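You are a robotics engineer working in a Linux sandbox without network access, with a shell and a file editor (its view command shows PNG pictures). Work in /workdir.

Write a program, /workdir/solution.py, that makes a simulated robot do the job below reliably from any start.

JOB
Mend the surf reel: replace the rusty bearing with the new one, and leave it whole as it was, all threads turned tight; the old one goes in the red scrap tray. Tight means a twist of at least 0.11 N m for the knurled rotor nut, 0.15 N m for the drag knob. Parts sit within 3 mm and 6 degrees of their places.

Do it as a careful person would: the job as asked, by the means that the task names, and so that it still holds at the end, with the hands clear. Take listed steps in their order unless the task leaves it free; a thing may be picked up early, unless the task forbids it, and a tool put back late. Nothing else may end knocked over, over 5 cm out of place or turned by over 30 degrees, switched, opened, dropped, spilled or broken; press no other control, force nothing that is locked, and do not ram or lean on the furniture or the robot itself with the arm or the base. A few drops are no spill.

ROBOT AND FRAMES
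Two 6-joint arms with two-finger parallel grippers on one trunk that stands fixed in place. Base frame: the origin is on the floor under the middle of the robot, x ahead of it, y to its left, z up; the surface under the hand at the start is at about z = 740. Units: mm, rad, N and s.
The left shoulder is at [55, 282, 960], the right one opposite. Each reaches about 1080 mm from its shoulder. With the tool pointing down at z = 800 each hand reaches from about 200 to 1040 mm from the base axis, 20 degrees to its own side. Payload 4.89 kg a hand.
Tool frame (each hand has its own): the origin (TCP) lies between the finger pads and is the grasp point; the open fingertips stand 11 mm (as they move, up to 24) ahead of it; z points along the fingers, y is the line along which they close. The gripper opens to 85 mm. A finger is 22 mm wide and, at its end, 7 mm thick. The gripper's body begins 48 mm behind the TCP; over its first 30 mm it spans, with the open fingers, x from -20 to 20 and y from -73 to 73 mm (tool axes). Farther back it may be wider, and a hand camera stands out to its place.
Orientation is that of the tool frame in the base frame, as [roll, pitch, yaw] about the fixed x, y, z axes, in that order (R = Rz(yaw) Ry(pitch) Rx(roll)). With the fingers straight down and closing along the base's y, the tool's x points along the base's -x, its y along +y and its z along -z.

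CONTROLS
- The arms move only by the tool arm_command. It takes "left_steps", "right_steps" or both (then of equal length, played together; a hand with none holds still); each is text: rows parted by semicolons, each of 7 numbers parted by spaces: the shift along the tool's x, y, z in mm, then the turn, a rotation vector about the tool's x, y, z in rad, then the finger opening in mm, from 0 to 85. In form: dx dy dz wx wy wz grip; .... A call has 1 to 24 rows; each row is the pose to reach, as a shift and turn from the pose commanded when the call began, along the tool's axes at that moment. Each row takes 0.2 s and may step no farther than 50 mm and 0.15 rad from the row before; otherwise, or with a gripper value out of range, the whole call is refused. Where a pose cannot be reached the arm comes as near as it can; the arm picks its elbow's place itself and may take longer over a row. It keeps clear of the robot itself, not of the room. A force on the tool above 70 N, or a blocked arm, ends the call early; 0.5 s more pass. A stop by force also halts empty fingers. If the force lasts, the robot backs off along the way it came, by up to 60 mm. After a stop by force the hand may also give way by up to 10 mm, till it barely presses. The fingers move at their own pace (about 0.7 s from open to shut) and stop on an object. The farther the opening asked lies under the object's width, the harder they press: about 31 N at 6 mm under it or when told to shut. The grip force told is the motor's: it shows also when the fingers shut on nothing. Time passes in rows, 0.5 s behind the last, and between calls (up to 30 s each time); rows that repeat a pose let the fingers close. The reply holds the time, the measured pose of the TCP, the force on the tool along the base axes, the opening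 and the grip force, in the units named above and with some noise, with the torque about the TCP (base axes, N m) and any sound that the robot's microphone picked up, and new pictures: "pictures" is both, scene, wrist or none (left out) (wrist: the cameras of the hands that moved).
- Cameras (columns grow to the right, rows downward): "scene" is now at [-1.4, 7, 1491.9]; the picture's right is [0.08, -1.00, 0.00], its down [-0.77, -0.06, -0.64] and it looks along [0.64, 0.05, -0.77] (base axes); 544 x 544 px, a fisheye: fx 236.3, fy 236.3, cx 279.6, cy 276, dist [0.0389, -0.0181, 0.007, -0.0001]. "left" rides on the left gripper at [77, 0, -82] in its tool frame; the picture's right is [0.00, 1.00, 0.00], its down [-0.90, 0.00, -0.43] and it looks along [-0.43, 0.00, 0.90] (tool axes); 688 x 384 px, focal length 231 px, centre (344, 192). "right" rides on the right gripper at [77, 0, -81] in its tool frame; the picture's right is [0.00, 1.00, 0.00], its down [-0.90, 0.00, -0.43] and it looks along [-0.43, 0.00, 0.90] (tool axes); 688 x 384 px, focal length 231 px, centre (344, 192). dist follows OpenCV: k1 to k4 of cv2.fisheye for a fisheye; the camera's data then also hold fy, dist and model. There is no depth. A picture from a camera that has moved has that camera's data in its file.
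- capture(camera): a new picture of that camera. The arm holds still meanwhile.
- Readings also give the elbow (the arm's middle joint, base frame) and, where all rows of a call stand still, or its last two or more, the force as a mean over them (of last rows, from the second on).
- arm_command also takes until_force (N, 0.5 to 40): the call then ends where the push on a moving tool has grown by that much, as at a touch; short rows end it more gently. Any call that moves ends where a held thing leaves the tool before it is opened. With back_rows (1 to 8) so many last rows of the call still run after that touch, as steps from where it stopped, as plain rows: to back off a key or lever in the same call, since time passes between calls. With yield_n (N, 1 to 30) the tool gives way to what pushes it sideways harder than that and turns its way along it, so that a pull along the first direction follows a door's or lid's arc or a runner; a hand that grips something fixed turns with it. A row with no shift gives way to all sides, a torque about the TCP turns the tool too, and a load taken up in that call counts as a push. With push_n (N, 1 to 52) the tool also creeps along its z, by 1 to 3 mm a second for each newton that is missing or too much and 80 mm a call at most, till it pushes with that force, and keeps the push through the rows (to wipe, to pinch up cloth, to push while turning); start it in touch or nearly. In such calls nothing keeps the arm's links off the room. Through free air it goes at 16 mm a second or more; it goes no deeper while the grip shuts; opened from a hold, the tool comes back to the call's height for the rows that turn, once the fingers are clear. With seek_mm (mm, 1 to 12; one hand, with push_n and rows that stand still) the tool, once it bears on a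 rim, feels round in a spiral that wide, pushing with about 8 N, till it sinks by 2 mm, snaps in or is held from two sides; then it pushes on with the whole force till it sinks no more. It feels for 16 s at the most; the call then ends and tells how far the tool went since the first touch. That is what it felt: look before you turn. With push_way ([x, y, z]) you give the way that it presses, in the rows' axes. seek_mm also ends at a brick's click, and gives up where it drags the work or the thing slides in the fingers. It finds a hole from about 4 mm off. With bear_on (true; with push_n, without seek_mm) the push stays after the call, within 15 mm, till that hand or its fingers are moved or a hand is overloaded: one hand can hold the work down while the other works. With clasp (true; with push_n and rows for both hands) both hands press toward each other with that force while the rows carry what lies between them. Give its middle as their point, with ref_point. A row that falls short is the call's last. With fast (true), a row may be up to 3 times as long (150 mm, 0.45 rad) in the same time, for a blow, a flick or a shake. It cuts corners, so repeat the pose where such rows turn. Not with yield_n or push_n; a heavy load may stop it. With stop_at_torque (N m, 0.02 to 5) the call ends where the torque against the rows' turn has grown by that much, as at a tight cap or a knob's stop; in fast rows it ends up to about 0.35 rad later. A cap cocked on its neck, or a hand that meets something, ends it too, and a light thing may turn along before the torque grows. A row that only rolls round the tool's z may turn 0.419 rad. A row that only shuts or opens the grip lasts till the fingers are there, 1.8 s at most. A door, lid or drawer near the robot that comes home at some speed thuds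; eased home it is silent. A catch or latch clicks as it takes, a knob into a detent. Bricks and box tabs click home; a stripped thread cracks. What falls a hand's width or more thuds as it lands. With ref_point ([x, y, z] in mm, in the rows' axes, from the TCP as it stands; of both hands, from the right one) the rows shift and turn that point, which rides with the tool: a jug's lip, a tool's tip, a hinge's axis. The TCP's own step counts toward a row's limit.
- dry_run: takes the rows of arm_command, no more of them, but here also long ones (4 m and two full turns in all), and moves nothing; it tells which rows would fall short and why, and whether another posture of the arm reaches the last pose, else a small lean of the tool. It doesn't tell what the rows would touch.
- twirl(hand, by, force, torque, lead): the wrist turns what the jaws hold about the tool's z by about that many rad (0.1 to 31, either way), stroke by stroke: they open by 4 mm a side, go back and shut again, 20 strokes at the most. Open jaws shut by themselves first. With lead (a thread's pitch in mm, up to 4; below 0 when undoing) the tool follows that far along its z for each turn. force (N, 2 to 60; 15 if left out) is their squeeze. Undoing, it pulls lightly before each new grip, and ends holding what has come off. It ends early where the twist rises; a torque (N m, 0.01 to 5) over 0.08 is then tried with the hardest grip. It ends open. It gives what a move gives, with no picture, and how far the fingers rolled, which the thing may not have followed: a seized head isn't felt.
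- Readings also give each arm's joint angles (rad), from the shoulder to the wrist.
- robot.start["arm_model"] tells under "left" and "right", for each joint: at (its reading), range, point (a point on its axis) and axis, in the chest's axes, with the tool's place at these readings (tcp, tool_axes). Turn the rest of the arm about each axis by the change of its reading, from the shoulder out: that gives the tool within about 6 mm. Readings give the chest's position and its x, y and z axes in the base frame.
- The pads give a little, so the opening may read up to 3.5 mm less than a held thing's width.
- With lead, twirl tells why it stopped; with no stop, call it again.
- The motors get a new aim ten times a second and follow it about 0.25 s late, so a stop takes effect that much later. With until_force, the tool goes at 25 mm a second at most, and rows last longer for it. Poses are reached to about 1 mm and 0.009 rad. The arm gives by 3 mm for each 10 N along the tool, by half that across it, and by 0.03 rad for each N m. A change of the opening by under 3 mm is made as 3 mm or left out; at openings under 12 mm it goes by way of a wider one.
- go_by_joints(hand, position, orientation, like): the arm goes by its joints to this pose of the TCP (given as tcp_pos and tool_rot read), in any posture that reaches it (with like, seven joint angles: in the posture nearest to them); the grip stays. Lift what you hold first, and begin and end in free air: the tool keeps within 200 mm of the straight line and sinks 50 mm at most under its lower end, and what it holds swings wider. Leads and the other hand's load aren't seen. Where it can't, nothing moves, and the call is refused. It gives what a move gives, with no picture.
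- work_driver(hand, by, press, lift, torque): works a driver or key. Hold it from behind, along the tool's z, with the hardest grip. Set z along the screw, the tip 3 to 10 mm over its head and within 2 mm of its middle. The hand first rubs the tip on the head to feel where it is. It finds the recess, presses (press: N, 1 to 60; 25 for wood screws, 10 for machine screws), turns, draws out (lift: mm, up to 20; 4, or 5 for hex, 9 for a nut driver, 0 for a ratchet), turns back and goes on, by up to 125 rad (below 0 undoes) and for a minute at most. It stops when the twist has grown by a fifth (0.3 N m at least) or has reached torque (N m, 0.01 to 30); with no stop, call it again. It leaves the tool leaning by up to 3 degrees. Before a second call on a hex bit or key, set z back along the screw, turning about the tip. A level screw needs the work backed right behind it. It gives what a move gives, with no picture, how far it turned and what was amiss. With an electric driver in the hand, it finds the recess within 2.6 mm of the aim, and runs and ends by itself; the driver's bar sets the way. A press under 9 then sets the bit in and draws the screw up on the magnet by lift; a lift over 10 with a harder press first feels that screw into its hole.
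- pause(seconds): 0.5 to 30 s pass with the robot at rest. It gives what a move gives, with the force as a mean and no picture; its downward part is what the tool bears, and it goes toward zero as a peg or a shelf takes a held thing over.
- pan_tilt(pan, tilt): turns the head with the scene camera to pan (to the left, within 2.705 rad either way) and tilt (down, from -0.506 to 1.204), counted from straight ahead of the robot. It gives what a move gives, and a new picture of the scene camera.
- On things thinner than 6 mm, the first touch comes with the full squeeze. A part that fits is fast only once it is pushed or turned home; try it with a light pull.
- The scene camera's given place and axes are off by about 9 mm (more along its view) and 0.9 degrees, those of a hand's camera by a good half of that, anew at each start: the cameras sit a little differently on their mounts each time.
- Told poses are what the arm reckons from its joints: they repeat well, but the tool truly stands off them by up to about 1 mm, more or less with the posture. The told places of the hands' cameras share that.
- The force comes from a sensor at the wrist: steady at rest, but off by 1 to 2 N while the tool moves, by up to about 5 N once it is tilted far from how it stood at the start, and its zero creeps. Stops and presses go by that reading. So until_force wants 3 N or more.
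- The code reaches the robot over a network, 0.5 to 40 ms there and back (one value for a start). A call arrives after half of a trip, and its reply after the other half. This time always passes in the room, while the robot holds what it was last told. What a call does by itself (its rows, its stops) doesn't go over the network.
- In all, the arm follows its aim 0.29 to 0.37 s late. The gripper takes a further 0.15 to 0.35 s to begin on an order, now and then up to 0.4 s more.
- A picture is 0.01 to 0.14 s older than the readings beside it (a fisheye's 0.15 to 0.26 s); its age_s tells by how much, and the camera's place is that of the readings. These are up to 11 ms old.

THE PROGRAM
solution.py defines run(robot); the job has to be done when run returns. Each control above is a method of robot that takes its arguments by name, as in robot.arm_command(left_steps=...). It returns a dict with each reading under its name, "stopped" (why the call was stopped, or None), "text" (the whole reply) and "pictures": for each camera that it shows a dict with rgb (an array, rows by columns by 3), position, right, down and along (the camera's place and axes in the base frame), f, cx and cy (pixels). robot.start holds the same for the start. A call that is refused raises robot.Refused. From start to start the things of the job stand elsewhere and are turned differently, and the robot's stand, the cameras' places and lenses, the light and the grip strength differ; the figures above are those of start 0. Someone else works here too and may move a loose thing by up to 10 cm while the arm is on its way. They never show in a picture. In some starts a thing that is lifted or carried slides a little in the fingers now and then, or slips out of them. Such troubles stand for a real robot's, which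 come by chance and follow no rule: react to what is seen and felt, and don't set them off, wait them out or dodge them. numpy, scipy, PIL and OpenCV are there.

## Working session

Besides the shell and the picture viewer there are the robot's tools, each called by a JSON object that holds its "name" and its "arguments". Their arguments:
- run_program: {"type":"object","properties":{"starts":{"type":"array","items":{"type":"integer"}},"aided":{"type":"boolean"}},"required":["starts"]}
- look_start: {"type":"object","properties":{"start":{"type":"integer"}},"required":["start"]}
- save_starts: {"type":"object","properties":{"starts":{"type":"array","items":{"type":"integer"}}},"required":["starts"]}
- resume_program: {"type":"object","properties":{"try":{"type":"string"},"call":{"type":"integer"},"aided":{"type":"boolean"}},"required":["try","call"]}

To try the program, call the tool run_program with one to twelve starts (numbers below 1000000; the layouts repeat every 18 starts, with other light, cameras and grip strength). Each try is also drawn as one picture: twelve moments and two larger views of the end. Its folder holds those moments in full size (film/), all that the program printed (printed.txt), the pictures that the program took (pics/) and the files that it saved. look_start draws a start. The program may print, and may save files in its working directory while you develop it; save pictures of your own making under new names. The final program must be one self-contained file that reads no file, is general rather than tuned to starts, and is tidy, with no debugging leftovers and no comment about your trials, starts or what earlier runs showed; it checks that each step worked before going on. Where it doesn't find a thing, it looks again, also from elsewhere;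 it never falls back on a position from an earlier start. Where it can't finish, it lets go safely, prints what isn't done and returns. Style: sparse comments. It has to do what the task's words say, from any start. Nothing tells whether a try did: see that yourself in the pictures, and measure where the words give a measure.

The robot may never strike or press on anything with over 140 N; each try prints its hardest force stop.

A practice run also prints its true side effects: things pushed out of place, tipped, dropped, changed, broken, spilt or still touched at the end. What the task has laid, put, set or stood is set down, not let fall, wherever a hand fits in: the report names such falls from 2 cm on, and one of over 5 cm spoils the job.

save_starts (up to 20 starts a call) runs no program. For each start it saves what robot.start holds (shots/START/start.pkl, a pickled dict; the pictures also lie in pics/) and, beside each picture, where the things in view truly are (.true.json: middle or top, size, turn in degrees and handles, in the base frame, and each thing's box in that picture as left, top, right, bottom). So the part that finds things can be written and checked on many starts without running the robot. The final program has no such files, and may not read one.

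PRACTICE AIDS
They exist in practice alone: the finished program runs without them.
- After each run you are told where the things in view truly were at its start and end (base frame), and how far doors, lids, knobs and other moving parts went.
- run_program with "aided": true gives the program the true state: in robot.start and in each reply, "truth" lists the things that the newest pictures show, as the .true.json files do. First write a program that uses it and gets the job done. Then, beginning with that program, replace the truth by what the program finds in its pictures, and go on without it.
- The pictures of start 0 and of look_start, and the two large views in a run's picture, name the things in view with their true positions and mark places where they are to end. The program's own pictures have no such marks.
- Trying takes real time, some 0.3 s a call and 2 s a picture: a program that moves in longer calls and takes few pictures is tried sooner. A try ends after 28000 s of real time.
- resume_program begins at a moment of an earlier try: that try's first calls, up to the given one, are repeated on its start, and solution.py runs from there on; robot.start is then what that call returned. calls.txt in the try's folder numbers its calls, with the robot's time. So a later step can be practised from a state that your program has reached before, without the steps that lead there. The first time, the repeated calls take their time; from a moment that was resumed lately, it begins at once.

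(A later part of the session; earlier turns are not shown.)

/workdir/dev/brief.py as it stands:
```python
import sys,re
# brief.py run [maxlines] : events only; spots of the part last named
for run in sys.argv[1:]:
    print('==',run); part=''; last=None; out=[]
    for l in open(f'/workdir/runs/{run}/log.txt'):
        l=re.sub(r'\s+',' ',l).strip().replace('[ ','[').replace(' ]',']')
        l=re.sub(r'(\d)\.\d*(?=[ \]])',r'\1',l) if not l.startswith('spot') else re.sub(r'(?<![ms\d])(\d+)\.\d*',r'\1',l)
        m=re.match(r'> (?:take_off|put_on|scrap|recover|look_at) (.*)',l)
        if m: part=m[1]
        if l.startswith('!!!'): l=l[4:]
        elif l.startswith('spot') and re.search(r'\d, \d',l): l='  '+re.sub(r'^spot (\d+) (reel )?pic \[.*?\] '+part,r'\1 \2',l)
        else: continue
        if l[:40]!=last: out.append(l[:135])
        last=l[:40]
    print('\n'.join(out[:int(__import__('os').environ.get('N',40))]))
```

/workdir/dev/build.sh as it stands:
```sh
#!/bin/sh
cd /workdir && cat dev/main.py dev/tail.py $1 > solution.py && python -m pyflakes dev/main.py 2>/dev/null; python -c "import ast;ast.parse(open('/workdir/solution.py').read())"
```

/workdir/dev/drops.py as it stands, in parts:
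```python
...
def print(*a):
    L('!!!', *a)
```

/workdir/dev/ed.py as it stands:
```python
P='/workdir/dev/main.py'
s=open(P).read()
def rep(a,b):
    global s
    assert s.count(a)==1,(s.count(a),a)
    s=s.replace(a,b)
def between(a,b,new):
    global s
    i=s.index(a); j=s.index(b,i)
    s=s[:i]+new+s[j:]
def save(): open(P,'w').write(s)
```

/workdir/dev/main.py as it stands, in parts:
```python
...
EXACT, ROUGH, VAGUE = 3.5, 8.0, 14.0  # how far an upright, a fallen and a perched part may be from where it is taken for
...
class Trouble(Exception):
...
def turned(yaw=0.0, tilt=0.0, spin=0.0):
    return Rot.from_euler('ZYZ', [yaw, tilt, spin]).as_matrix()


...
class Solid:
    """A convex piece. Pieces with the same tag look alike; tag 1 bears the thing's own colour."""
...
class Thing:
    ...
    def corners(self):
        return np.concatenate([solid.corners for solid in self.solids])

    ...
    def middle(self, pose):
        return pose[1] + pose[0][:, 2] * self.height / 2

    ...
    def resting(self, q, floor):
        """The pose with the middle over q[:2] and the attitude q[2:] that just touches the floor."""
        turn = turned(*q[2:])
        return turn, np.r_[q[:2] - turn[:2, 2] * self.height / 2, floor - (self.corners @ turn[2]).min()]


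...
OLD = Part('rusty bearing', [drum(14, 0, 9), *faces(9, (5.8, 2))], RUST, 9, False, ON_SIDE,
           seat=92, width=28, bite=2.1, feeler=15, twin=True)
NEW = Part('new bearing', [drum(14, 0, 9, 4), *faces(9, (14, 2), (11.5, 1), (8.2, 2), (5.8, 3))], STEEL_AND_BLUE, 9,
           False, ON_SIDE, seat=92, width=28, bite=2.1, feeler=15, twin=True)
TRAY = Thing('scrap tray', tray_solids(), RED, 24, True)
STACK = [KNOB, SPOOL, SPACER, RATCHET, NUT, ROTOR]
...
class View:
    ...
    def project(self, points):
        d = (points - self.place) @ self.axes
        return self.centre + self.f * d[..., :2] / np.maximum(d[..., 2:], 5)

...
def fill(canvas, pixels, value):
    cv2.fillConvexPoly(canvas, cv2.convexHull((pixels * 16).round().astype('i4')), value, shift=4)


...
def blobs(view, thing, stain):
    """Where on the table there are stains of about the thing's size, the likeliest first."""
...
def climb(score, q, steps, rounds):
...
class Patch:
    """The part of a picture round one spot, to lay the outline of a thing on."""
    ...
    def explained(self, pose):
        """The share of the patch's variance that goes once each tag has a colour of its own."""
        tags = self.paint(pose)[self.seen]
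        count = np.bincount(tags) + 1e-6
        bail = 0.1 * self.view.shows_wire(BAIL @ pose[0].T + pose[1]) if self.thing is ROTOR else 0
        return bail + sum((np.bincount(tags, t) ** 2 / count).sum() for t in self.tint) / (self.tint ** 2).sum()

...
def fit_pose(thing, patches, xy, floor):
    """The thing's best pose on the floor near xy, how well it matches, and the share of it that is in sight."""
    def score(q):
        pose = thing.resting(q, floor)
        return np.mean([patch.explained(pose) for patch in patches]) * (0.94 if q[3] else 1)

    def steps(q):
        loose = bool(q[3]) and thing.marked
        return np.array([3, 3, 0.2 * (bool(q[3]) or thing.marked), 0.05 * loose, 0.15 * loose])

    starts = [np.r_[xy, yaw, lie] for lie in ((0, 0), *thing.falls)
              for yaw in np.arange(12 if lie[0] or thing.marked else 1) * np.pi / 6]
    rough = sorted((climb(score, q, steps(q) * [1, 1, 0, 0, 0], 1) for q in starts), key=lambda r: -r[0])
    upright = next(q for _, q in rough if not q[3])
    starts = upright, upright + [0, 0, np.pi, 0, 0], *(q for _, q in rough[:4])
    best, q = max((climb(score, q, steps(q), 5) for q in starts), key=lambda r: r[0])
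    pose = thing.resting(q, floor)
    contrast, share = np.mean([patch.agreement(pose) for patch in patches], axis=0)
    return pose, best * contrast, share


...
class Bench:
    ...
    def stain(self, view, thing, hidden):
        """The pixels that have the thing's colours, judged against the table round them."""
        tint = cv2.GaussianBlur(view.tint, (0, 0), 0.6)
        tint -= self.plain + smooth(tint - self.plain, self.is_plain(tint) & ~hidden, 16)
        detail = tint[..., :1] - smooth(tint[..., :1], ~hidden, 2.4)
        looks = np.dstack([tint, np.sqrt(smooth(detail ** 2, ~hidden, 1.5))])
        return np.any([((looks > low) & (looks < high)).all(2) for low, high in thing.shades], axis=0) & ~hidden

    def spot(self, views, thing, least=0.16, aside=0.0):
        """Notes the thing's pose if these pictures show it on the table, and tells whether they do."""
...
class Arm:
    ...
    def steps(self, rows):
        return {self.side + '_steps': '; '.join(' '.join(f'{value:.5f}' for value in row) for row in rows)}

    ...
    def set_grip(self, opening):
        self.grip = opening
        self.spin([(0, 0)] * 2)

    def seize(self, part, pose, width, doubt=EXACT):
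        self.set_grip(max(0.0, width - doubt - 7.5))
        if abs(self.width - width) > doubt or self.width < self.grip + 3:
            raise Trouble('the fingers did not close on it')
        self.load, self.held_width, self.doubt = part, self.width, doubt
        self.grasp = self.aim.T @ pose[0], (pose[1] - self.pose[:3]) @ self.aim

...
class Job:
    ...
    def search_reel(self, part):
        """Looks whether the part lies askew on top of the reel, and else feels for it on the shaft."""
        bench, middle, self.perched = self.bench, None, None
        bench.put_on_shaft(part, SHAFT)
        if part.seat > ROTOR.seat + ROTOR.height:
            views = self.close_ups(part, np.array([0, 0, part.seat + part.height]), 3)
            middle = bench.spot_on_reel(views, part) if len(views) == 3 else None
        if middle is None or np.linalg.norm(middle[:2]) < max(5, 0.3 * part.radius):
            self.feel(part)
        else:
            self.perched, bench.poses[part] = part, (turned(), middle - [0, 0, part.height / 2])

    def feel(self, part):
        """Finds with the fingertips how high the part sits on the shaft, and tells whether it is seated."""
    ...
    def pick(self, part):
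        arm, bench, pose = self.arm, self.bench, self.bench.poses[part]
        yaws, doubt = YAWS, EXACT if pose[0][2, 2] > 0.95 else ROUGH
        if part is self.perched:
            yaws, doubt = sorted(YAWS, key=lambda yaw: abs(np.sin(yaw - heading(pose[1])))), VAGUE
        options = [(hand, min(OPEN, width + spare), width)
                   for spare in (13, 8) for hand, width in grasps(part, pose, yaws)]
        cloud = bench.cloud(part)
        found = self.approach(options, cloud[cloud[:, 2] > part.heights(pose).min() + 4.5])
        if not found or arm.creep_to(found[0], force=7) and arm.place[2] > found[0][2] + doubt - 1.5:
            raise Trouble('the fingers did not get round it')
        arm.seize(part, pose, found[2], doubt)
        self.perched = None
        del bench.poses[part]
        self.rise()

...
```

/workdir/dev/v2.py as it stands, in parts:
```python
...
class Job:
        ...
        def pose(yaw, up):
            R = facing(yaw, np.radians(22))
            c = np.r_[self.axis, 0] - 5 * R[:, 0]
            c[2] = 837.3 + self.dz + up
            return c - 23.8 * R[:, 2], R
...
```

```bash
cd /workdir && cat > dev/replay.py <<'E'
import sys,pickle,json,glob,numpy as np,cv2,time
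sys.path.insert(0,'/workdir/dev')
from main import *
from PIL import Image
np.set_printoptions(suppress=True,precision=2,linewidth=200)
TH={t.name:t for t in (*STACK,OLD,NEW,TRAY)}
_c={}
def load(run):
    if run not in _c: _c[run]=pickle.load(open(f'/workdir/runs/{run}/spots.pkl','rb'))
    return _c[run]
def picfile(run,i):
    fs=[f for f in sorted(glob.glob(f'/workdir/runs/{run}/pics/*.png'),key=lambda f:int(f.split('/')[-1].split('_')[0])) if not f.split('/')[-1].startswith('000_')]
    return fs[i-1] if i<=len(fs) else None
def setup(run,k):
    spots,fixed,plain,bounds=load(run)
    idx,name,origin,mount,poses,hands,kw,truth=spots[k]
    b=Bench(); b.fixed=[Solid(c) for c in fixed]; b.plain=plain; b.bounds=bounds
    b.poses={TH[n]:p for n,p in poses.items()}
    views=[]
    for i,h in zip(np.atleast_1d(idx),hands):
        f=picfile(run,i); j=json.load(open(f[:-4]+'.json'))
        shot={**j,'rgb':np.array(Image.open(f).convert('RGB')),'hand':[c+origin for c in h]}
        v=View(shot,origin,mount); v.rgb=shot['rgb']; views.append(v)
    return b,views,TH[name],kw,truth,origin
def crop(v,p,half=35,size=260):
    px=v.project(np.array(p,float)); d=np.linalg.norm(p-v.place); h=half*v.f/d
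    z=size/(2*h); M=np.array([[z,0,size/2-z*px[0]],[0,z,size/2-z*px[1]]])
    return cv2.warpAffine(v.rgb,M,(size,size),flags=cv2.INTER_CUBIC),lambda P:v.project(P)@M[:,:2].T+M[:,2]
def outline(img,pr,thing,pose,col):
    m=np.zeros(img.shape[:2],'u1')
    for s in thing.solids: fill(m,pr(s.corners@pose[0].T+pose[1]),1)
    cs,_=cv2.findContours(m,cv2.RETR_LIST,cv2.CHAIN_APPROX_NONE); cv2.drawContours(img,cs,-1,col,1)
E
cat runs/033_start14/pics/004_right.json; cat > /tmp/k.py <<'E'
import sys; sys.path.insert(0,'/workdir/dev')
from replay import *
rows=[]
for k in (9,25,50,51):
    b,views,th,kw,truth,o=setup('033_start14',k)
    print(truth)
    b.spot(views,th,**kw); pose=b.poses[th]
    row=[]
    for v in views:
        img,pr=crop(v,th.middle(pose)); img=(255*(img/255)**0.6).astype('u1'); outline(img,pr,th,pose,(0,255,0)); row.append(img)
    rows.append(np.hstack(row))
Image.fromarray(np.vstack(rows)).save('/tmp/k.png')
E
python /tmp/k.py
```

```text
{"position": [524.0, -99.5, 1211.6], "right": [0.0014, 1.0, -0.0003], "down": [0.9026, -0.0012, 0.4306], "along": [0.4306, -0.0008, -0.9026], "f": 231.1, "cx": 344.0, "cy": 192.0, "age_s": 0.037}{'name': 'drag knob', 'centre': [547.0, -309.0, 751.0], 'size': [32.0, 32.0, 25.0], 'yaw': 133.0, 'tilt': 133, 'foot_top_z': [731.0, 771.0]}
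{'name': 'drag knob', 'centre': [560.0, -502.0, 756.0], 'size': [32.0, 32.0, 25.0], 'yaw': -138.0, 'tilt': 84, 'foot_top_z': [734.0, 778.0]}
{'name': 'drag knob', 'centre': [556.0, -516.0, 756.0], 'size': [32.0, 32.0, 25.0], 'yaw': -179.0, 'tilt': 84, 'foot_top_z': [734.0, 778.0]}
{'name': 'drag knob', 'centre': [673.0, -318.0, 752.0], 'size': [32.0, 32.0, 25.0], 'yaw': -136.0, 'tilt': 0, 'foot_top_z': [740.0, 765.0]}
```

View /tmp/k.png

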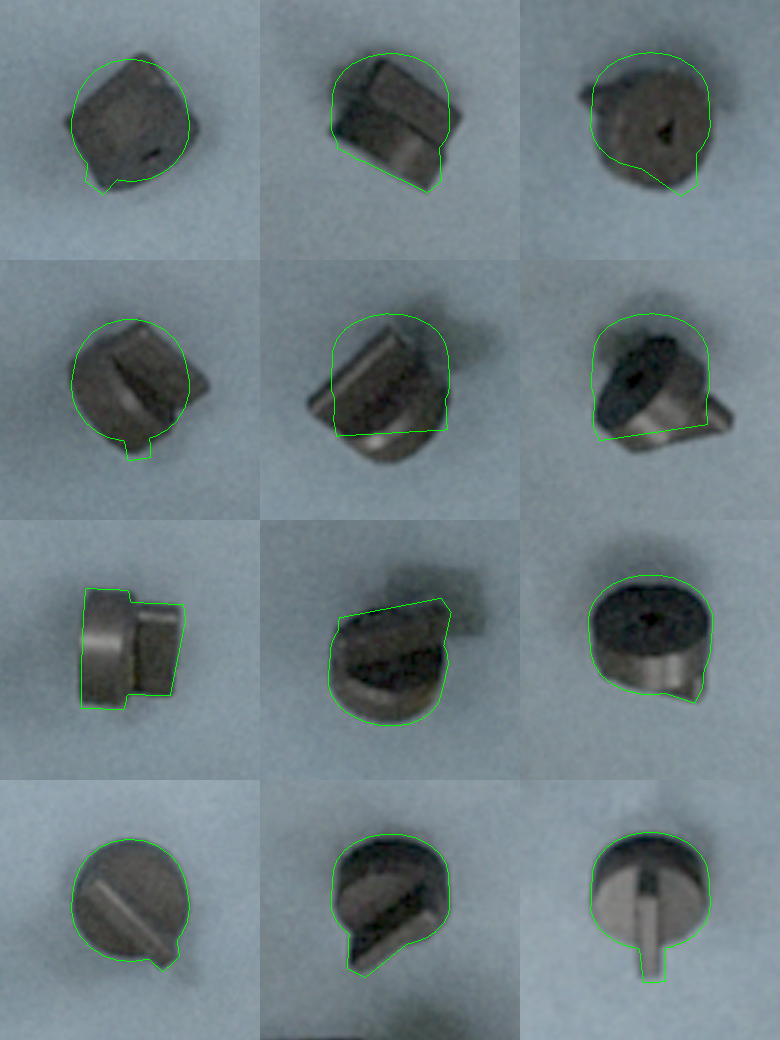

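```bash
cd /workdir && cat > /tmp/k2.py <<'E'
import sys; sys.path.insert(0,'/workdir/dev')
from replay import *
import main
for k in (9,25):
    b,views,thing,kw,truth,o=setup('033_start14',k)
    hidden = [b.hidden(view, thing, 0) for view in views]
    stains = [b.stain(view, thing, mask) for view, mask in zip(views, hidden)]
    xy=blobs(views[0], thing, stains[0])[0]
    patches = [Patch(view, thing, xy, *masks) for view, *masks in zip(views, hidden, stains)]
    def score(q): return np.mean([p.explained(thing.resting(q,0)) for p in patches])
    print(xy)
    t=time.time()
    for lie in ((0,0),*thing.falls):
        out=[]
        for yaw in np.arange(12)*np.pi/6:
            r=climb(score,np.r_[xy,yaw,lie],[3,3,0,0,0],1)
            f=climb(score,r[1],[3,3,.2,.05*bool(lie[0]),.15*bool(lie[0])],5)
            out.append('%.2f>%.2f'%(r[0],f[0]))
        print(np.round(lie,2),*out)
    print(time.time()-t)
E
python /tmp/k2.py
```

```text
[ -94.77 -107.68]
[0 0] 0.70>0.75 0.73>0.75 0.74>0.75 0.71>0.75 0.69>0.75 0.69>0.75 0.70>0.75 0.73>0.75 0.74>0.75 0.71>0.75 0.69>0.75 0.69>0.75
[1.57 0.  ] 0.56>0.69 0.57>0.69 0.54>0.69 0.55>0.56 0.55>0.58 0.55>0.58 0.55>0.59 0.55>0.78 0.55>0.78 0.55>0.78 0.54>0.78 0.56>0.70
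[1.57 1.57] 0.50>0.56 0.53>0.69 0.51>0.69 0.50>0.59 0.51>0.57 0.51>0.59 0.48>0.78 0.50>0.54 0.51>0.53 0.51>0.53 0.50>0.58 0.52>0.58
[2.32 0.  ] 0.67>0.69 0.67>0.70 0.65>0.70 0.65>0.69 0.66>0.69 0.62>0.69 0.64>0.78 0.73>0.78 0.73>0.78 0.67>0.78 0.66>0.68 0.66>0.69
[3.14 0.  ] 0.51>0.52 0.52>0.52 0.52>0.52 0.51>0.78 0.51>0.52 0.51>0.52 0.51>0.52 0.52>0.52 0.52>0.52 0.51>0.78 0.51>0.52 0.51>0.52
12.416791200637817
[ -78.26 -304.61]
[0 0] 0.60>0.60 0.59>0.60 0.61>0.65 0.64>0.65 0.62>0.65 0.60>0.65 0.60>0.60 0.59>0.60 0.61>0.65 0.64>0.65 0.62>0.65 0.60>0.65
[1.57 0.  ] 0.56>0.64 0.60>0.67 0.61>0.67 0.60>0.70 0.64>0.70 0.65>0.70 0.58>0.66 0.62>0.66 0.60>0.66 0.56>0.69 0.58>0.62 0.60>0.62
[1.57 1.57] 0.53>0.66 0.58>0.65 0.57>0.63 0.58>0.67 0.60>0.61 0.58>0.70 0.53>0.70 0.56>0.59 0.57>0.59 0.55>0.68 0.56>0.61 0.57>0.60
[2.32 0.  ] 0.65>0.67 0.65>0.68 0.61>0.67 0.63>0.66 0.63>0.66 0.61>0.66 0.59>0.65 0.61>0.66 0.65>0.68 0.67>0.68 0.66>0.68 0.67>0.68
[3.14 0.  ] 0.58>0.67 0.58>0.68 0.56>0.68 0.57>0.68 0.58>0.60 0.59>0.68 0.58>0.67 0.58>0.68 0.56>0.68 0.57>0.68 0.58>0.60 0.59>0.67
12.838912725448608
```

```bash
cd /workdir && cat > /tmp/e.py <<'E'
import sys; sys.path.insert(0,'/workdir/dev')
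from ed import *
import ed
ed.rep("""        return np.mean([patch.explained(pose) for patch in patches]) * (0.94 if q[3] else 1)
""","""        return np.mean([patch.explained(pose) for patch in patches]) * (prior if q[3] else 1)
""")
ed.between("    starts = [np.r_[xy, yaw, lie] for lie in ((0, 0), *thing.falls)","    pose = thing.resting(q, floor)\n    contrast","""    prior, starts = 0.94 if len(patches) == 1 else 0.995, []
    for lie in ((0, 0), *thing.falls):
        tries = [np.r_[xy, yaw, lie] for yaw in np.arange(12 if lie[0] or thing.marked else 1) * np.pi / 6]
        rough = sorted((climb(score, q, steps(q) * [1, 1, 0, 0, 0], 1) for q in tries), key=lambda r: -r[0])
        starts += [rough[0][1], rough[0][1] + [0, 0, np.pi, 0, 0], *(q for _, q in rough[1:len(patches)])]
    best, q = max((climb(score, q, steps(q), 5) for q in starts), key=lambda r: r[0])
""")
ed.rep("""    def seize(self, part, pose, width, doubt=EXACT):
        self.set_grip(max(0.0, width - doubt - 7.5))
        if abs(self.width - width) > doubt or self.width < self.grip + 3:
            raise Trouble('the fingers did not close on it')
        self.load, self.held_width, self.doubt = part, self.width, doubt
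""","""    def seize(self, part, pose, width, doubts=(EXACT,)):
        for doubt in doubts:
            self.set_grip(max(0.0, width - doubt - 7.5))
            if abs(self.width - width) <= doubt and self.width >= self.grip + 3:
                break
        else:
            raise Trouble('the fingers did not close on it')
        self.load, self.held_width, self.doubt = part, self.width, doubt
""")
ed.rep("arm.seize(part, pose, found[2], doubt)","arm.seize(part, pose, found[2], (doubt, VAGUE) if part in self.fallen else (doubt,))")
ed.rep("""        if middle is None or np.linalg.norm(middle[:2]) < max(5, 0.3 * part.radius):
            self.feel(part)
        else:
            self.perched, bench.poses[part] = part, (turned(), middle - [0, 0, part.height / 2])
""","""        if middle is not None:
            foot = middle - [0, 0, part.height / 2]
            if np.linalg.norm(foot[:2]) > max(5, 0.3 * part.radius) or not part.torque and foot[2] > part.seat + 8:
                self.perched, bench.poses[part] = part, (turned(), foot)
                return
        self.feel(part)
""")
ed.save()
E
python /tmp/e.py && cat > dev/t_multi.py <<'E'
import sys; sys.path.insert(0,'/workdir/dev')
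from replay import *
only=sys.argv[1]
for run in sys.argv[2:]:
    spots=load(run)[0]; last=None
    for k,s in enumerate(spots):
        if s[6]=='reel' or len(np.atleast_1d(s[0]))<2 or only not in s[1]+'.' or not s[7]: continue
        key=(s[1],s[7]['centre'],s[7]['tilt'])
        if last and key[0]==last[0] and key[2]==last[2] and np.linalg.norm(np.subtract(key[1],last[1]))<6: continue
        last=key
        b,views,th,kw,tr,o=setup(run,k); t=time.time()
        ok=b.spot(views,th,**kw)
        if not ok: print(run,k,th.name,'MISS',tr['tilt']); continue
        p=b.poses[th]; m=max(f[1]*f[2] for f in b.fits)
        tilt=np.degrees(np.arccos(np.clip(p[0][2,2],-1,1))); e=th.middle(p)[:2]-(np.array(tr['centre'])-o)[:2]
        bad=abs(tilt-tr['tilt'])>12 and not(th.twin and abs(180-tilt-tr['tilt'])<12)
        print(run[-7:],k,th.name[-6:],'tilt %.0f/%d'%(tilt,tr['tilt']),e.round(),'m%.2f'%m,'%.0fs'%(time.time()-t),'BAD'*int(bad),flush=True)
E
(python dev/t_multi.py . 033_start14 033_start4 033_start10 > /tmp/a.txt &  python dev/t_multi.py . 033_start0 033_start3 033_start7 > /tmp/b.txt; wait); cat /tmp/a.txt /tmp/b.txt
```

```text
start14 9 g knob tilt 133/133 [1. 1.] m0.50 5s 
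start14 25 g knob tilt 90/84 [ 2. -1.] m0.42 5s 
start14 38 g knob tilt 90/84 [ 2. -1.] m0.43 4s 
start14 50 g knob tilt 93/84 [ 2. -1.] m0.35 4s 
start14 51 g knob tilt 0/0 [1. 0.] m0.40 4s 
start14 57 spool tilt 180/180 [1. 1.] m0.58 1s 
start14 63 spool tilt 180/180 [3. 1.] m0.58 1s 
start14 64 spool tilt 90/91 [ 2. -1.] m0.47 2s 
start14 66 spool tilt 0/0 [ 2. -0.] m0.50 2s 
start14 68 spool tilt 180/51 [-82. -67.] m0.58 2s BAD
start14 70 spool tilt 90/91 [ 2. -0.] m0.47 2s 
start14 71 spool tilt 0/0 [ 2. -0.] m0.51 2s 
_start4 4 g knob tilt 0/0 [-1. -0.] m0.53 5s 
start10 4 g knob tilt 0/0 [-0. -2.] m0.48 4s 
_start0 4 g knob tilt 0/0 [2. 1.] m0.58 4s 
_start0 10 spool tilt 180/180 [2. 0.] m0.59 1s 
_start0 12 spool tilt 90/91 [ 2. -0.] m0.48 2s 
_start0 14 spool tilt 0/0 [2. 0.] m0.50 2s 
_start3 4 g knob tilt 0/0 [-0.  1.] m0.44 4s 
_start3 6 g knob tilt 0/0 [1. 1.] m0.43 5s 
_start3 10 g knob tilt 0/0 [1. 1.] m0.47 5s 
_start3 14 spool tilt 180/180 [-0.  1.] m0.50 2s 
_start3 16 spool tilt 90/91 [2. 0.] m0.47 2s 
_start3 17 spool tilt 0/0 [0. 1.] m0.48 2s 
_start3 19 spool tilt 180/51 [-85. -37.] m0.60 1s BAD
_start3 21 spool tilt 90/91 [ 1. -0.] m0.46 2s 
_start3 23 spool tilt 0/0 [1. 1.] m0.48 1s 
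_start3 33 spool tilt 90/91 [-0.  3.] m0.54 2s 
_start7 10 g knob tilt 0/0 [ 2. -0.] m0.57 5s 
_start7 13 g knob tilt 0/0 [ 2. -0.] m0.45 6s 
_start7 18 spool tilt 180/180 [ 1. -1.] m0.61 2s 
_start7 20 spool tilt 90/91 [ 2. -2.] m0.49 2s 
_start7 22 spool tilt 0/0 [ 2. -0.] m0.50 2s 
_start7 24 spool tilt 180/180 [1. 0.] m0.61 1s 
_start7 26 spool tilt 90/91 [ 2. -1.] m0.47 2s 
_start7 28 spool tilt 0/0 [ 2. -1.] m0.50 1s 
_start7 37 spool tilt 180/180 [ 3. -1.] m0.55 1s 
_start7 38 spool tilt 90/91 [ 2. -1.] m0.49 2s 
_start7 40 spool tilt 0/0 [ 1. -1.] m0.50 1s 
```

```bash
cd /workdir && sh dev/build.sh dev/drops.py
```

```text
(no output)
```

{"name": "run_program", "arguments": {"starts": [0,1,2,3,4,5,6,7,8,9,10,11], "aided": true}}

```text
start 0: the program ran to its end; ended at 383 s after 238 calls; force stops 0; side effects: none; picture: runs/034_start0/film.png
truly, at the start (base frame, mm): new bearing middle [533.0, 24.0, 744.0], turned 53.0 degrees; rotor middle [600.0, -100.0, 866.0], turned -90.0 degrees; reel spool middle [592.0, -100.0, 879.0], turned -90.0 degrees; drag knob middle [592.0, -100.0, 913.0], turned -90.0 degrees; red scrap tray top [622.0, 140.0, 744.0], turned -90.0 degrees; scrap tray middle [622.0, 140.0, 752.0], turned -90.0 degrees; leaflet middle [800.0, 24.0, 883.0], turned -87.0 degrees
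truly, at the end (base frame, mm): new bearing middle [533.0, 24.0, 744.0], turned 53.0 degrees; rotor middle [600.0, -100.0, 866.0], turned -90.0 degrees; click ratchet middle [550.0, -201.0, 743.0], turned 58.0 degrees; spool spacer middle [681.0, -264.0, 743.0], turned -88.0 degrees; reel spool middle [562.0, -294.0, 762.0], turned -90.0 degrees; knurled rotor nut middle [592.0, -100.0, 862.0], turned -90.0 degrees; drag knob middle [624.0, -220.0, 752.0], turned 18.0 degrees; red scrap tray top [622.0, 140.0, 744.0], turned -90.0 degrees; leaflet middle [800.0, 24.0, 883.0], turned -87.0 degrees; scrap tray middle [622.0, 140.0, 752.0], turned -90.0 degrees
DRILL click ratchet
DRILL failed gave up on the click ratchet after drops: 1

start 1: the program ran to its end; ended at 1793 s after 1018 calls; force stops 0; side effects: none; picture: runs/034_start1/film.png
truly, at the start (base frame, mm): new bearing middle [516.0, -63.0, 744.0], turned -121.0 degrees; rotor middle [600.0, -100.0, 866.0], turned -90.0 degrees; reel spool middle [592.0, -100.0, 879.0], turned -90.0 degrees; drag knob middle [592.0, -100.0, 913.0], turned -90.0 degrees; red scrap tray top [546.0, 137.0, 744.0], turned 74.0 degrees; scrap tray middle [546.0, 137.0, 752.0], turned 74.0 degrees
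truly, at the end (base frame, mm): new bearing middle [516.0, -63.0, 744.0], turned -121.0 degrees; rotor middle [600.0, -100.0, 866.0], turned -90.0 degrees; reel spool middle [592.0, -100.0, 879.0], turned -117.0 degrees; drag knob middle [592.0, -100.0, 913.0], turned 44.0 degrees; red scrap tray top [546.0, 137.0, 744.0], turned 74.0 degrees; leaflet middle [802.0, 24.0, 883.0], turned -87.0 degrees; scrap tray middle [546.0, 137.0, 752.0], turned 74.0 degrees
DRILL drag knob
DRILL done, drops: 9

start 2: the program ran to its end; ended at 1565 s after 947 calls; force stops 0; side effects: none; picture: runs/034_start2/film.png
truly, at the start (base frame, mm): new bearing middle [554.0, 133.0, 744.0], turned 131.0 degrees; rotor middle [600.0, -150.0, 866.0], turned -90.0 degrees; reel spool middle [592.0, -150.0, 879.0], turned -90.0 degrees; drag knob middle [592.0, -150.0, 913.0], turned -90.0 degrees; red scrap tray top [625.0, -20.0, 744.0], turned 20.0 degrees
truly, at the end (base frame, mm): new bearing middle [554.0, 133.0, 744.0], turned 131.0 degrees; rotor middle [600.0, -151.0, 866.0], turned -94.0 degrees; reel spool middle [592.0, -150.0, 879.0], turned -98.0 degrees; drag knob middle [596.0, -198.0, 752.0], turned 83.0 degrees; red scrap tray top [625.0, -20.0, 744.0], turned 20.0 degrees; leaflet middle [806.0, -35.0, 883.0], turned -86.0 degrees; scrap tray middle [625.0, -20.0, 752.0], turned 20.0 degrees
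DRILL spool
DRILL done, drops: 9

start 3: the program ran to its end; ended at 645 s after 339 calls; force stops 0; side effects: sr rusty was dropped, not set down; picture: runs/034_start3/film.png
truly, at the start (base frame, mm): new bearing middle [698.0, 196.0, 744.0], turned -127.0 degrees; rotor middle [700.0, -100.0, 866.0], turned -90.0 degrees; reel spool middle [692.0, -100.0, 879.0], turned -90.0 degrees; drag knob middle [692.0, -100.0, 913.0], turned -90.0 degrees; red scrap tray top [687.0, 86.0, 744.0], turned 150.0 degrees; locking peg middle [505.0, 508.0, 750.0], turned 0.0 degrees; locking peg middle [605.0, 508.0, 750.0], turned 0.0 degrees; scrap tray middle [687.0, 86.0, 752.0], turned 150.0 degrees; wing nut middle [420.0, 508.0, 750.0], turned 0.0 degrees
truly, at the end (base frame, mm): new bearing middle [698.0, 196.0, 744.0], turned -127.0 degrees; rotor middle [760.0, -369.0, 777.0], turned -90.0 degrees; click ratchet middle [647.0, -203.0, 743.0], turned -100.0 degrees; spool spacer middle [782.0, -263.0, 743.0], turned -88.0 degrees; reel spool middle [662.0, -294.0, 762.0], turned -88.0 degrees; knurled rotor nut middle [798.0, -203.0, 747.0], turned 14.0 degrees; drag knob middle [723.0, -218.0, 752.0], turned 22.0 degrees; rusty bearing middle [700.0, 108.0, 748.0], turned -94.0 degrees; red scrap tray top [687.0, 86.0, 744.0], turned 150.0 degrees; leaflet middle [916.0, 5.0, 883.0], turned -90.0 degrees; scrap tray middle [687.0, 86.0, 752.0], turned 150.0 degrees
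DRILL rusty bearing
DRILL failed gave up on the rusty bearing after drops: 1

start 4: the program ran to its end; ended at 1109 s after 701 calls; force stops 0; side effects: none; picture: runs/034_start4/film.png
truly, at the start (base frame, mm): new bearing middle [648.0, -294.0, 744.0], turned -57.0 degrees; rotor middle [650.0, -200.0, 866.0], turned -90.0 degrees; reel spool middle [642.0, -200.0, 879.0], turned -90.0 degrees; drag knob middle [642.0, -200.0, 913.0], turned -90.0 degrees; red scrap tray top [670.0, -44.0, 744.0], turned -31.0 degrees
truly, at the end (base frame, mm): new bearing middle [648.0, -294.0, 744.0], turned -57.0 degrees; rotor middle [650.0, -200.0, 866.0], turned -90.0 degrees; click ratchet middle [642.0, -200.0, 873.0], turned -90.0 degrees; spool spacer middle [642.0, -200.0, 879.0], turned -89.0 degrees; reel spool middle [567.0, -334.0, 762.0], turned -89.0 degrees; knurled rotor nut middle [642.0, -200.0, 862.0], turned -90.0 degrees; drag knob middle [701.0, -350.0, 752.0], turned 28.0 degrees; red scrap tray top [670.0, -44.0, 744.0], turned -31.0 degrees; leaflet middle [865.0, -113.0, 883.0], turned -92.0 degrees; scrap tray middle [670.0, -44.0, 752.0], turned -31.0 degrees
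DRILL spacer
DRILL done, drops: 9

start 5: the program ran to its end; ended at 644 s after 346 calls; force stops 0; side effects: sr rusty was dropped, not set down; picture: runs/034_start5/film.png
truly, at the start (base frame, mm): new bearing middle [503.0, 33.0, 744.0], turned -65.0 degrees; rotor middle [650.0, -100.0, 866.0], turned -90.0 degrees; reel spool middle [642.0, -100.0, 879.0], turned -90.0 degrees; drag knob middle [642.0, -100.0, 913.0], turned -90.0 degrees; red scrap tray top [688.0, 44.0, 744.0], turned 120.0 degrees; scrap tray middle [688.0, 44.0, 752.0], turned 120.0 degrees
truly, at the end (base frame, mm): new bearing middle [503.0, 33.0, 744.0], turned -65.0 degrees; rotor middle [710.0, -369.0, 777.0], turned -90.0 degrees; click ratchet middle [596.0, -204.0, 743.0], turned -123.0 degrees; spool spacer middle [732.0, -264.0, 743.0], turned -87.0 degrees; reel spool middle [612.0, -294.0, 762.0], turned -88.0 degrees; knurled rotor nut middle [749.0, -204.0, 747.0], turned 19.0 degrees; drag knob middle [673.0, -219.0, 752.0], turned 21.0 degrees; rusty bearing middle [634.0, 28.0, 754.0], turned -75.0 degrees; red scrap tray top [688.0, 44.0, 744.0], turned 120.0 degrees; leaflet middle [870.0, -9.0, 883.0], turned -91.0 degrees; scrap tray middle [688.0, 44.0, 752.0], turned 120.0 degrees
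DRILL rusty bearing
DRILL failed gave up on the rusty bearing after drops: 2

start 6: the program ran to its end; ended at 388 s after 237 calls; force stops 0; side effects: none; picture: runs/034_start6/film.png
truly, at the start (base frame, mm): new bearing middle [478.0, -41.0, 744.0], turned -110.0 degrees; rotor middle [600.0, -100.0, 866.0], turned -90.0 degrees; reel spool middle [592.0, -100.0, 879.0], turned -90.0 degrees; drag knob middle [592.0, -100.0, 913.0], turned -90.0 degrees; red scrap tray top [487.0, 102.0, 744.0], turned -60.0 degrees
truly, at the end (base frame, mm): new bearing middle [478.0, -41.0, 744.0], turned -110.0 degrees; rotor middle [600.0, -100.0, 866.0], turned -90.0 degrees; click ratchet middle [554.0, -191.0, 743.0], turned -118.0 degrees; spool spacer middle [681.0, -264.0, 743.0], turned -88.0 degrees; reel spool middle [562.0, -294.0, 762.0], turned -89.0 degrees; knurled rotor nut middle [592.0, -100.0, 862.0], turned -90.0 degrees; drag knob middle [623.0, -219.0, 752.0], turned 19.0 degrees; red scrap tray top [487.0, 102.0, 744.0], turned -60.0 degrees; leaflet middle [819.0, -13.0, 883.0], turned -89.0 degrees; scrap tray middle [487.0, 102.0, 752.0], turned -60.0 degrees
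DRILL click ratchet
DRILL failed gave up on the click ratchet after drops: 1

start 7: the program ran to its end; ended at 965 s after 617 calls; force stops 0; side effects: sr knob on the floor; picture: runs/034_start7/film.png
truly, at the start (base frame, mm): new bearing middle [519.0, 97.0, 744.0], turned 99.0 degrees; rotor middle [600.0, -100.0, 866.0], turned -90.0 degrees; reel spool middle [592.0, -100.0, 879.0], turned -90.0 degrees; drag knob middle [592.0, -100.0, 913.0], turned -90.0 degrees; red scrap tray top [640.0, 41.0, 744.0], turned 93.0 degrees
truly, at the end (base frame, mm): new bearing middle [519.0, 97.0, 744.0], turned 99.0 degrees; rotor middle [600.0, -100.0, 866.0], turned -90.0 degrees; reel spool middle [592.0, -100.0, 879.0], turned -89.0 degrees; drag knob middle [354.0, -337.0, 11.0], turned -39.0 degrees; red scrap tray top [640.0, 41.0, 744.0], turned 93.0 degrees; scrap tray middle [640.0, 41.0, 752.0], turned 93.0 degrees; leaflet middle [818.0, 5.0, 883.0], turned -89.0 degrees; locking peg middle [505.0, 508.0, 750.0], turned 0.0 degrees; locking peg middle [405.0, 508.0, 750.0], turned 0.0 degrees
DRILL drag knob
DRILL failed gave up on the drag knob after drops: 2

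start 8: the program ran to its end; ended at 903 s after 459 calls; force stops 0; side effects: none; picture: runs/034_start8/film.png
truly, at the start (base frame, mm): new bearing middle [514.0, 61.0, 744.0], turned -104.0 degrees; rotor middle [600.0, 0.0, 866.0], turned -90.0 degrees; reel spool middle [592.0, 0.0, 879.0], turned -90.0 degrees; drag knob middle [592.0, 0.0, 913.0], turned -90.0 degrees; red scrap tray top [611.0, 202.0, 744.0], turned 175.0 degrees
truly, at the end (base frame, mm): new bearing middle [514.0, 61.0, 744.0], turned -104.0 degrees; rotor middle [820.0, -169.0, 777.0], turned 173.0 degrees; spool spacer middle [682.0, -164.0, 743.0], turned -88.0 degrees; reel spool middle [535.0, -174.0, 762.0], turned -89.0 degrees; drag knob middle [608.0, -114.0, 752.0], turned -6.0 degrees; red scrap tray top [611.0, 202.0, 744.0], turned 175.0 degrees; leaflet middle [817.0, 91.0, 883.0], turned -91.0 degrees
DRILL rotor
DRILL failed gave up on the rotor after drops: 3

start 9: the program ran to its end; ended at 666 s after 355 calls; force stops 0; side effects: none; picture: runs/034_start9/film.png
truly, at the start (base frame, mm): new bearing middle [538.0, 54.0, 744.0], turned 146.0 degrees; rotor middle [600.0, -50.0, 866.0], turned -90.0 degrees; reel spool middle [592.0, -50.0, 879.0], turned -90.0 degrees; drag knob middle [592.0, -50.0, 913.0], turned -90.0 degrees; red scrap tray top [622.0, 190.0, 744.0], turned -90.0 degrees; scrap tray middle [622.0, 190.0, 752.0], turned -90.0 degrees; leaflet middle [821.0, 29.0, 883.0], turned -89.0 degrees
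truly, at the end (base frame, mm): new bearing middle [530.0, 50.0, 744.0], turned 159.0 degrees; rotor middle [661.0, -321.0, 777.0], turned -90.0 degrees; click ratchet middle [548.0, -156.0, 743.0], turned -123.0 degrees; spool spacer middle [682.0, -216.0, 743.0], turned -88.0 degrees; reel spool middle [562.0, -246.0, 762.0], turned -90.0 degrees; knurled rotor nut middle [697.0, -155.0, 747.0], turned 14.0 degrees; drag knob middle [622.0, -171.0, 752.0], turned 15.0 degrees; rusty bearing middle [622.0, 190.0, 748.0], turned -104.0 degrees; red scrap tray top [622.0, 190.0, 744.0], turned -90.0 degrees; leaflet middle [821.0, 29.0, 883.0], turned -89.0 degrees; scrap tray middle [622.0, 190.0, 752.0], turned -90.0 degrees
DRILL new bearing
DRILL failed gave up on the new bearing after drops: 2

start 10: the program ran to its end; ended at 1307 s after 800 calls; force stops 0; side effects: sr spool was dropped, not set down; picture: runs/034_start10/film.png
truly, at the start (base frame, mm): new bearing middle [495.0, -51.0, 744.0], turned 170.0 degrees; rotor middle [600.0, -100.0, 866.0], turned -90.0 degrees; reel spool middle [592.0, -100.0, 879.0], turned -90.0 degrees; drag knob middle [592.0, -100.0, 913.0], turned -90.0 degrees; red scrap tray top [594.0, 75.0, 744.0], turned -146.0 degrees; scrap tray middle [594.0, 75.0, 752.0], turned -146.0 degrees
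truly, at the end (base frame, mm): new bearing middle [495.0, -51.0, 744.0], turned 170.0 degrees; rotor middle [600.0, -100.0, 866.0], turned -90.0 degrees; reel spool middle [592.0, -100.0, 879.0], turned 164.0 degrees; drag knob middle [667.0, -206.0, 752.0], turned 59.0 degrees; red scrap tray top [594.0, 75.0, 744.0], turned -146.0 degrees; leaflet middle [811.0, -43.0, 883.0], turned -90.0 degrees; scrap tray middle [594.0, 75.0, 752.0], turned -146.0 degrees
DRILL spool
DRILL done, drops: 9

start 11: the program ran to its end; ended at 389 s after 238 calls; force stops 0; side effects: none; picture: runs/034_start11/film.png
truly, at the start (base frame, mm): new bearing middle [734.0, -36.0, 744.0], turned 158.0 degrees; rotor middle [700.0, -200.0, 866.0], turned -90.0 degrees; reel spool middle [692.0, -200.0, 879.0], turned -90.0 degrees; drag knob middle [692.0, -200.0, 913.0], turned -90.0 degrees; red scrap tray top [616.0, -44.0, 744.0], turned 61.0 degrees
truly, at the end (base frame, mm): new bearing middle [734.0, -36.0, 744.0], turned 158.0 degrees; rotor middle [700.0, -200.0, 866.0], turned -90.0 degrees; click ratchet middle [686.0, -302.0, 743.0], turned -70.0 degrees; spool spacer middle [783.0, -364.0, 743.0], turned -88.0 degrees; reel spool middle [662.0, -394.0, 762.0], turned -89.0 degrees; knurled rotor nut middle [692.0, -200.0, 862.0], turned -90.0 degrees; drag knob middle [721.0, -318.0, 752.0], turned 28.0 degrees; red scrap tray top [616.0, -44.0, 744.0], turned 61.0 degrees; leaflet middle [919.0, -92.0, 883.0], turned -92.0 degrees; scrap tray middle [616.0, -44.0, 752.0], turned 61.0 degrees
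DRILL click ratchet
DRILL failed gave up on the click ratchet after drops: 1
```

```bash
cd /workdir && N=14 python dev/brief.py 034_start0 034_start6 034_start11 034_start3 034_start5 034_start8 034_start9 034_start7
```

```text
== 034_start0
DROP 1 call 123 at [-45 -105] foot 56 -> TRUE [-42 -101] yaw 58 tilt 180 foot [0 6]
click ratchet: it slipped out of the fingers
  2 reel  [35 5 176] TRUE [-42 -101] yaw 58 tilt 180 foot [0 6]
click ratchet: the fingers did not close on it
  3 reel  [35 6 176] TRUE [-42 -101] yaw 58 tilt 180 foot [0 6]
click ratchet: the fingers did not close on it
  4 reel  [35 5 176] TRUE [-42 -101] yaw 58 tilt 180 foot [0 6]
click ratchet: the fingers did not close on it
  5 reel  [35 5 174] TRUE [-42 -101] yaw 58 tilt 180 foot [0 6]
click ratchet: the fingers did not close on it
  6 reel  [35 7 178] TRUE [-42 -101] yaw 58 tilt 180 foot [0 6]
click ratchet: the fingers did not close on it
  7 reel  [35 5 176] TRUE [-42 -101] yaw 58 tilt 180 foot [0 6]
click ratchet: the fingers did not close on it
== 034_start6
DROP 1 call 122 at [-45 -105] foot 119 -> TRUE [-37 -92] yaw -118 tilt 0 foot [0 6]
click ratchet: it slipped out of the fingers
  2 reel  [37 3 172] TRUE [-37 -92] yaw -118 tilt 0 foot [0 6]
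click ratchet: the fingers did not close on it
  3 reel  [37 3 171] TRUE [-37 -92] yaw -118 tilt 0 foot [0 6]
click ratchet: the fingers did not close on it
  4 reel  [37 3 168] TRUE [-37 -92] yaw -118 tilt 0 foot [0 6]
click ratchet: the fingers did not close on it
  5 reel  [37 3 170] TRUE [-37 -92] yaw -118 tilt 0 foot [0 6]
click ratchet: the fingers did not close on it
  6 reel  [37 3 168] TRUE [-37 -92] yaw -118 tilt 0 foot [0 6]
click ratchet: the fingers did not close on it
  7 reel  [37 3 168] TRUE [-37 -92] yaw -118 tilt 0 foot [0 6]
click ratchet: the fingers did not close on it
== 034_start11
DROP 1 call 123 at [-9 -21] foot 182 -> TRUE [-5 -102] yaw -70 tilt 0 foot [0 6]
click ratchet: it slipped out of the fingers
  2 reel  [37 15 166] TRUE [-5 -102] yaw -70 tilt 0 foot [0 6]
click ratchet: the fingers did not close on it
  3 reel  [37 17 166] TRUE [-5 -102] yaw -70 tilt 0 foot [0 6]
click ratchet: the fingers did not close on it
  4 reel  [37 17 166] TRUE [-5 -102] yaw -70 tilt 0 foot [0 6]
click ratchet: the fingers did not close on it
  5 reel  [37 15 166] TRUE [-5 -102] yaw -70 tilt 0 foot [0 6]
click ratchet: the fingers did not close on it
  6 reel  [37 15 166] TRUE [-5 -102] yaw -70 tilt 0 foot [0 6]
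click ratchet: the fingers did not close on it
  7 reel  [37 15 164] TRUE [-5 -102] yaw -70 tilt 0 foot [0 6]
click ratchet: the fingers did not close on it
== 034_start3
DROP 1 call 218 at [-28 117] foot 202 -> TRUE [7 206] yaw -94 tilt 0 foot [4 13]
rusty bearing: it slipped out of the fingers
rusty bearing: the fingers did not close on it
== 034_start5
DROP 1 call 216 at [-4 0] foot 182 -> TRUE [0 -1] yaw -110 tilt 16 foot [120 139]
rusty bearing: it slipped out of the fingers
DROP 2 call 245 at [2 58] foot 202 -> TRUE [-8 126] yaw -75 tilt 90 foot [-6 34]
rusty bearing: it slipped out of the fingers
rusty bearing: the fingers did not close on it
== 034_start8
DROP 1 call 186 at [30 -135] foot 182 -> TRUE [53 -336] yaw 100 tilt 0 foot [0 74]
rotor: it slipped out of the fingers
  17  True ([60 -335] yaw -170 tilt 0 m0.42 s0.93) TRUE [53 -336] yaw 100 tilt 0 foot [0 74]
  18  True ([60 -334] yaw -170 tilt 0 m0.41 s0.93) TRUE [53 -336] yaw 100 tilt 0 foot [0 74]
DROP 2 call 242 at [42 -233] foot 182 -> TRUE [45 -171] yaw -142 tilt 90 foot [-16 83]
rotor: it slipped out of the fingers
  34  True ([63 -188] yaw 127 tilt 90 m0.34 s0.94) TRUE [45 -171] yaw -142 tilt 90 foot [-16 83]
DROP 3 call 286 at [79 -226] foot 85 -> TRUE [229 -169] yaw 173 tilt 0 foot [0 74]
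rotor: it slipped out of the fingers
  50  False ([230 -162] yaw -103 tilt 0 m0.16 s0.31) TRUE [229 -169] yaw 173 tilt 0 foot [0 74]
  75  False ([231 -162] yaw -101 tilt 0 m0.17 s0.31) TRUE [229 -169] yaw 173 tilt 0 foot [0 74]
  108  False ([231 -163] yaw -104 tilt 0 m0.16 s0.32) TRUE [229 -169] yaw 173 tilt 0 foot [0 74]
  133  True ([231 -161] yaw -94 tilt 0 m0.35 s0.57) TRUE [229 -169] yaw 173 tilt 0 foot [0 74]
rotor: the fingers did not get round it
== 034_start9
DROP 1 call 239 at [-54 104] foot 94 -> TRUE [-55 105] yaw 156 tilt 0 foot [0 9]
new bearing: it slipped out of the fingers
new bearing: it is not seated
  23  True ([-55 104] yaw 0 tilt 0 m0.46 s1.00) ([65 -230] yaw 95 tilt 90 m0.14 s0.26) TRUE [-55 105] yaw 156 tilt 0 foot [0 9]
DROP 2 call 296 at [-56 104] foot 95 -> TRUE [-61 101] yaw 159 tilt 0 foot [0 9]
new bearing: it slipped out of the fingers
new bearing: it is not seated
== 034_start7
DROP 1 call 82 at [8 -30] foot 182 -> TRUE [11 -91] yaw 49 tilt 132 foot [-9 31]
drag knob: it slipped out of the fingers
  2 reel  None TRUE [11 -91] yaw 49 tilt 132 foot [-9 31]
  8  True ([13 -91] yaw -40 tilt 134 m0.54 s1.00) TRUE [11 -91] yaw 49 tilt 132 foot [-9 31]
  9  True ([13 -91] yaw -41 tilt 133 m0.55 s1.00) TRUE [11 -91] yaw 49 tilt 132 foot [-9 31]
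DROP 2 call 159 at [66 -199] foot 208 -> TRUE [-239 -237] yaw -39 tilt 133 foot [-749 -709]
drag knob: it slipped out of the fingers
  10 reel  None TRUE [-239 -237] yaw -39 tilt 133 foot [-749 -709]
drag knob: the drag knob is nowhere in sight
  55 reel  None TRUE [-239 -237] yaw -39 tilt 133 foot [-749 -709]
drag knob: the drag knob is nowhere in sight
  100 reel  None TRUE [-239 -237] yaw -39 tilt 133 foot [-749 -709]
drag knob: the drag knob is nowhere in sight
  145 reel  None TRUE [-239 -237] yaw -39 tilt 133 foot [-749 -709]
```

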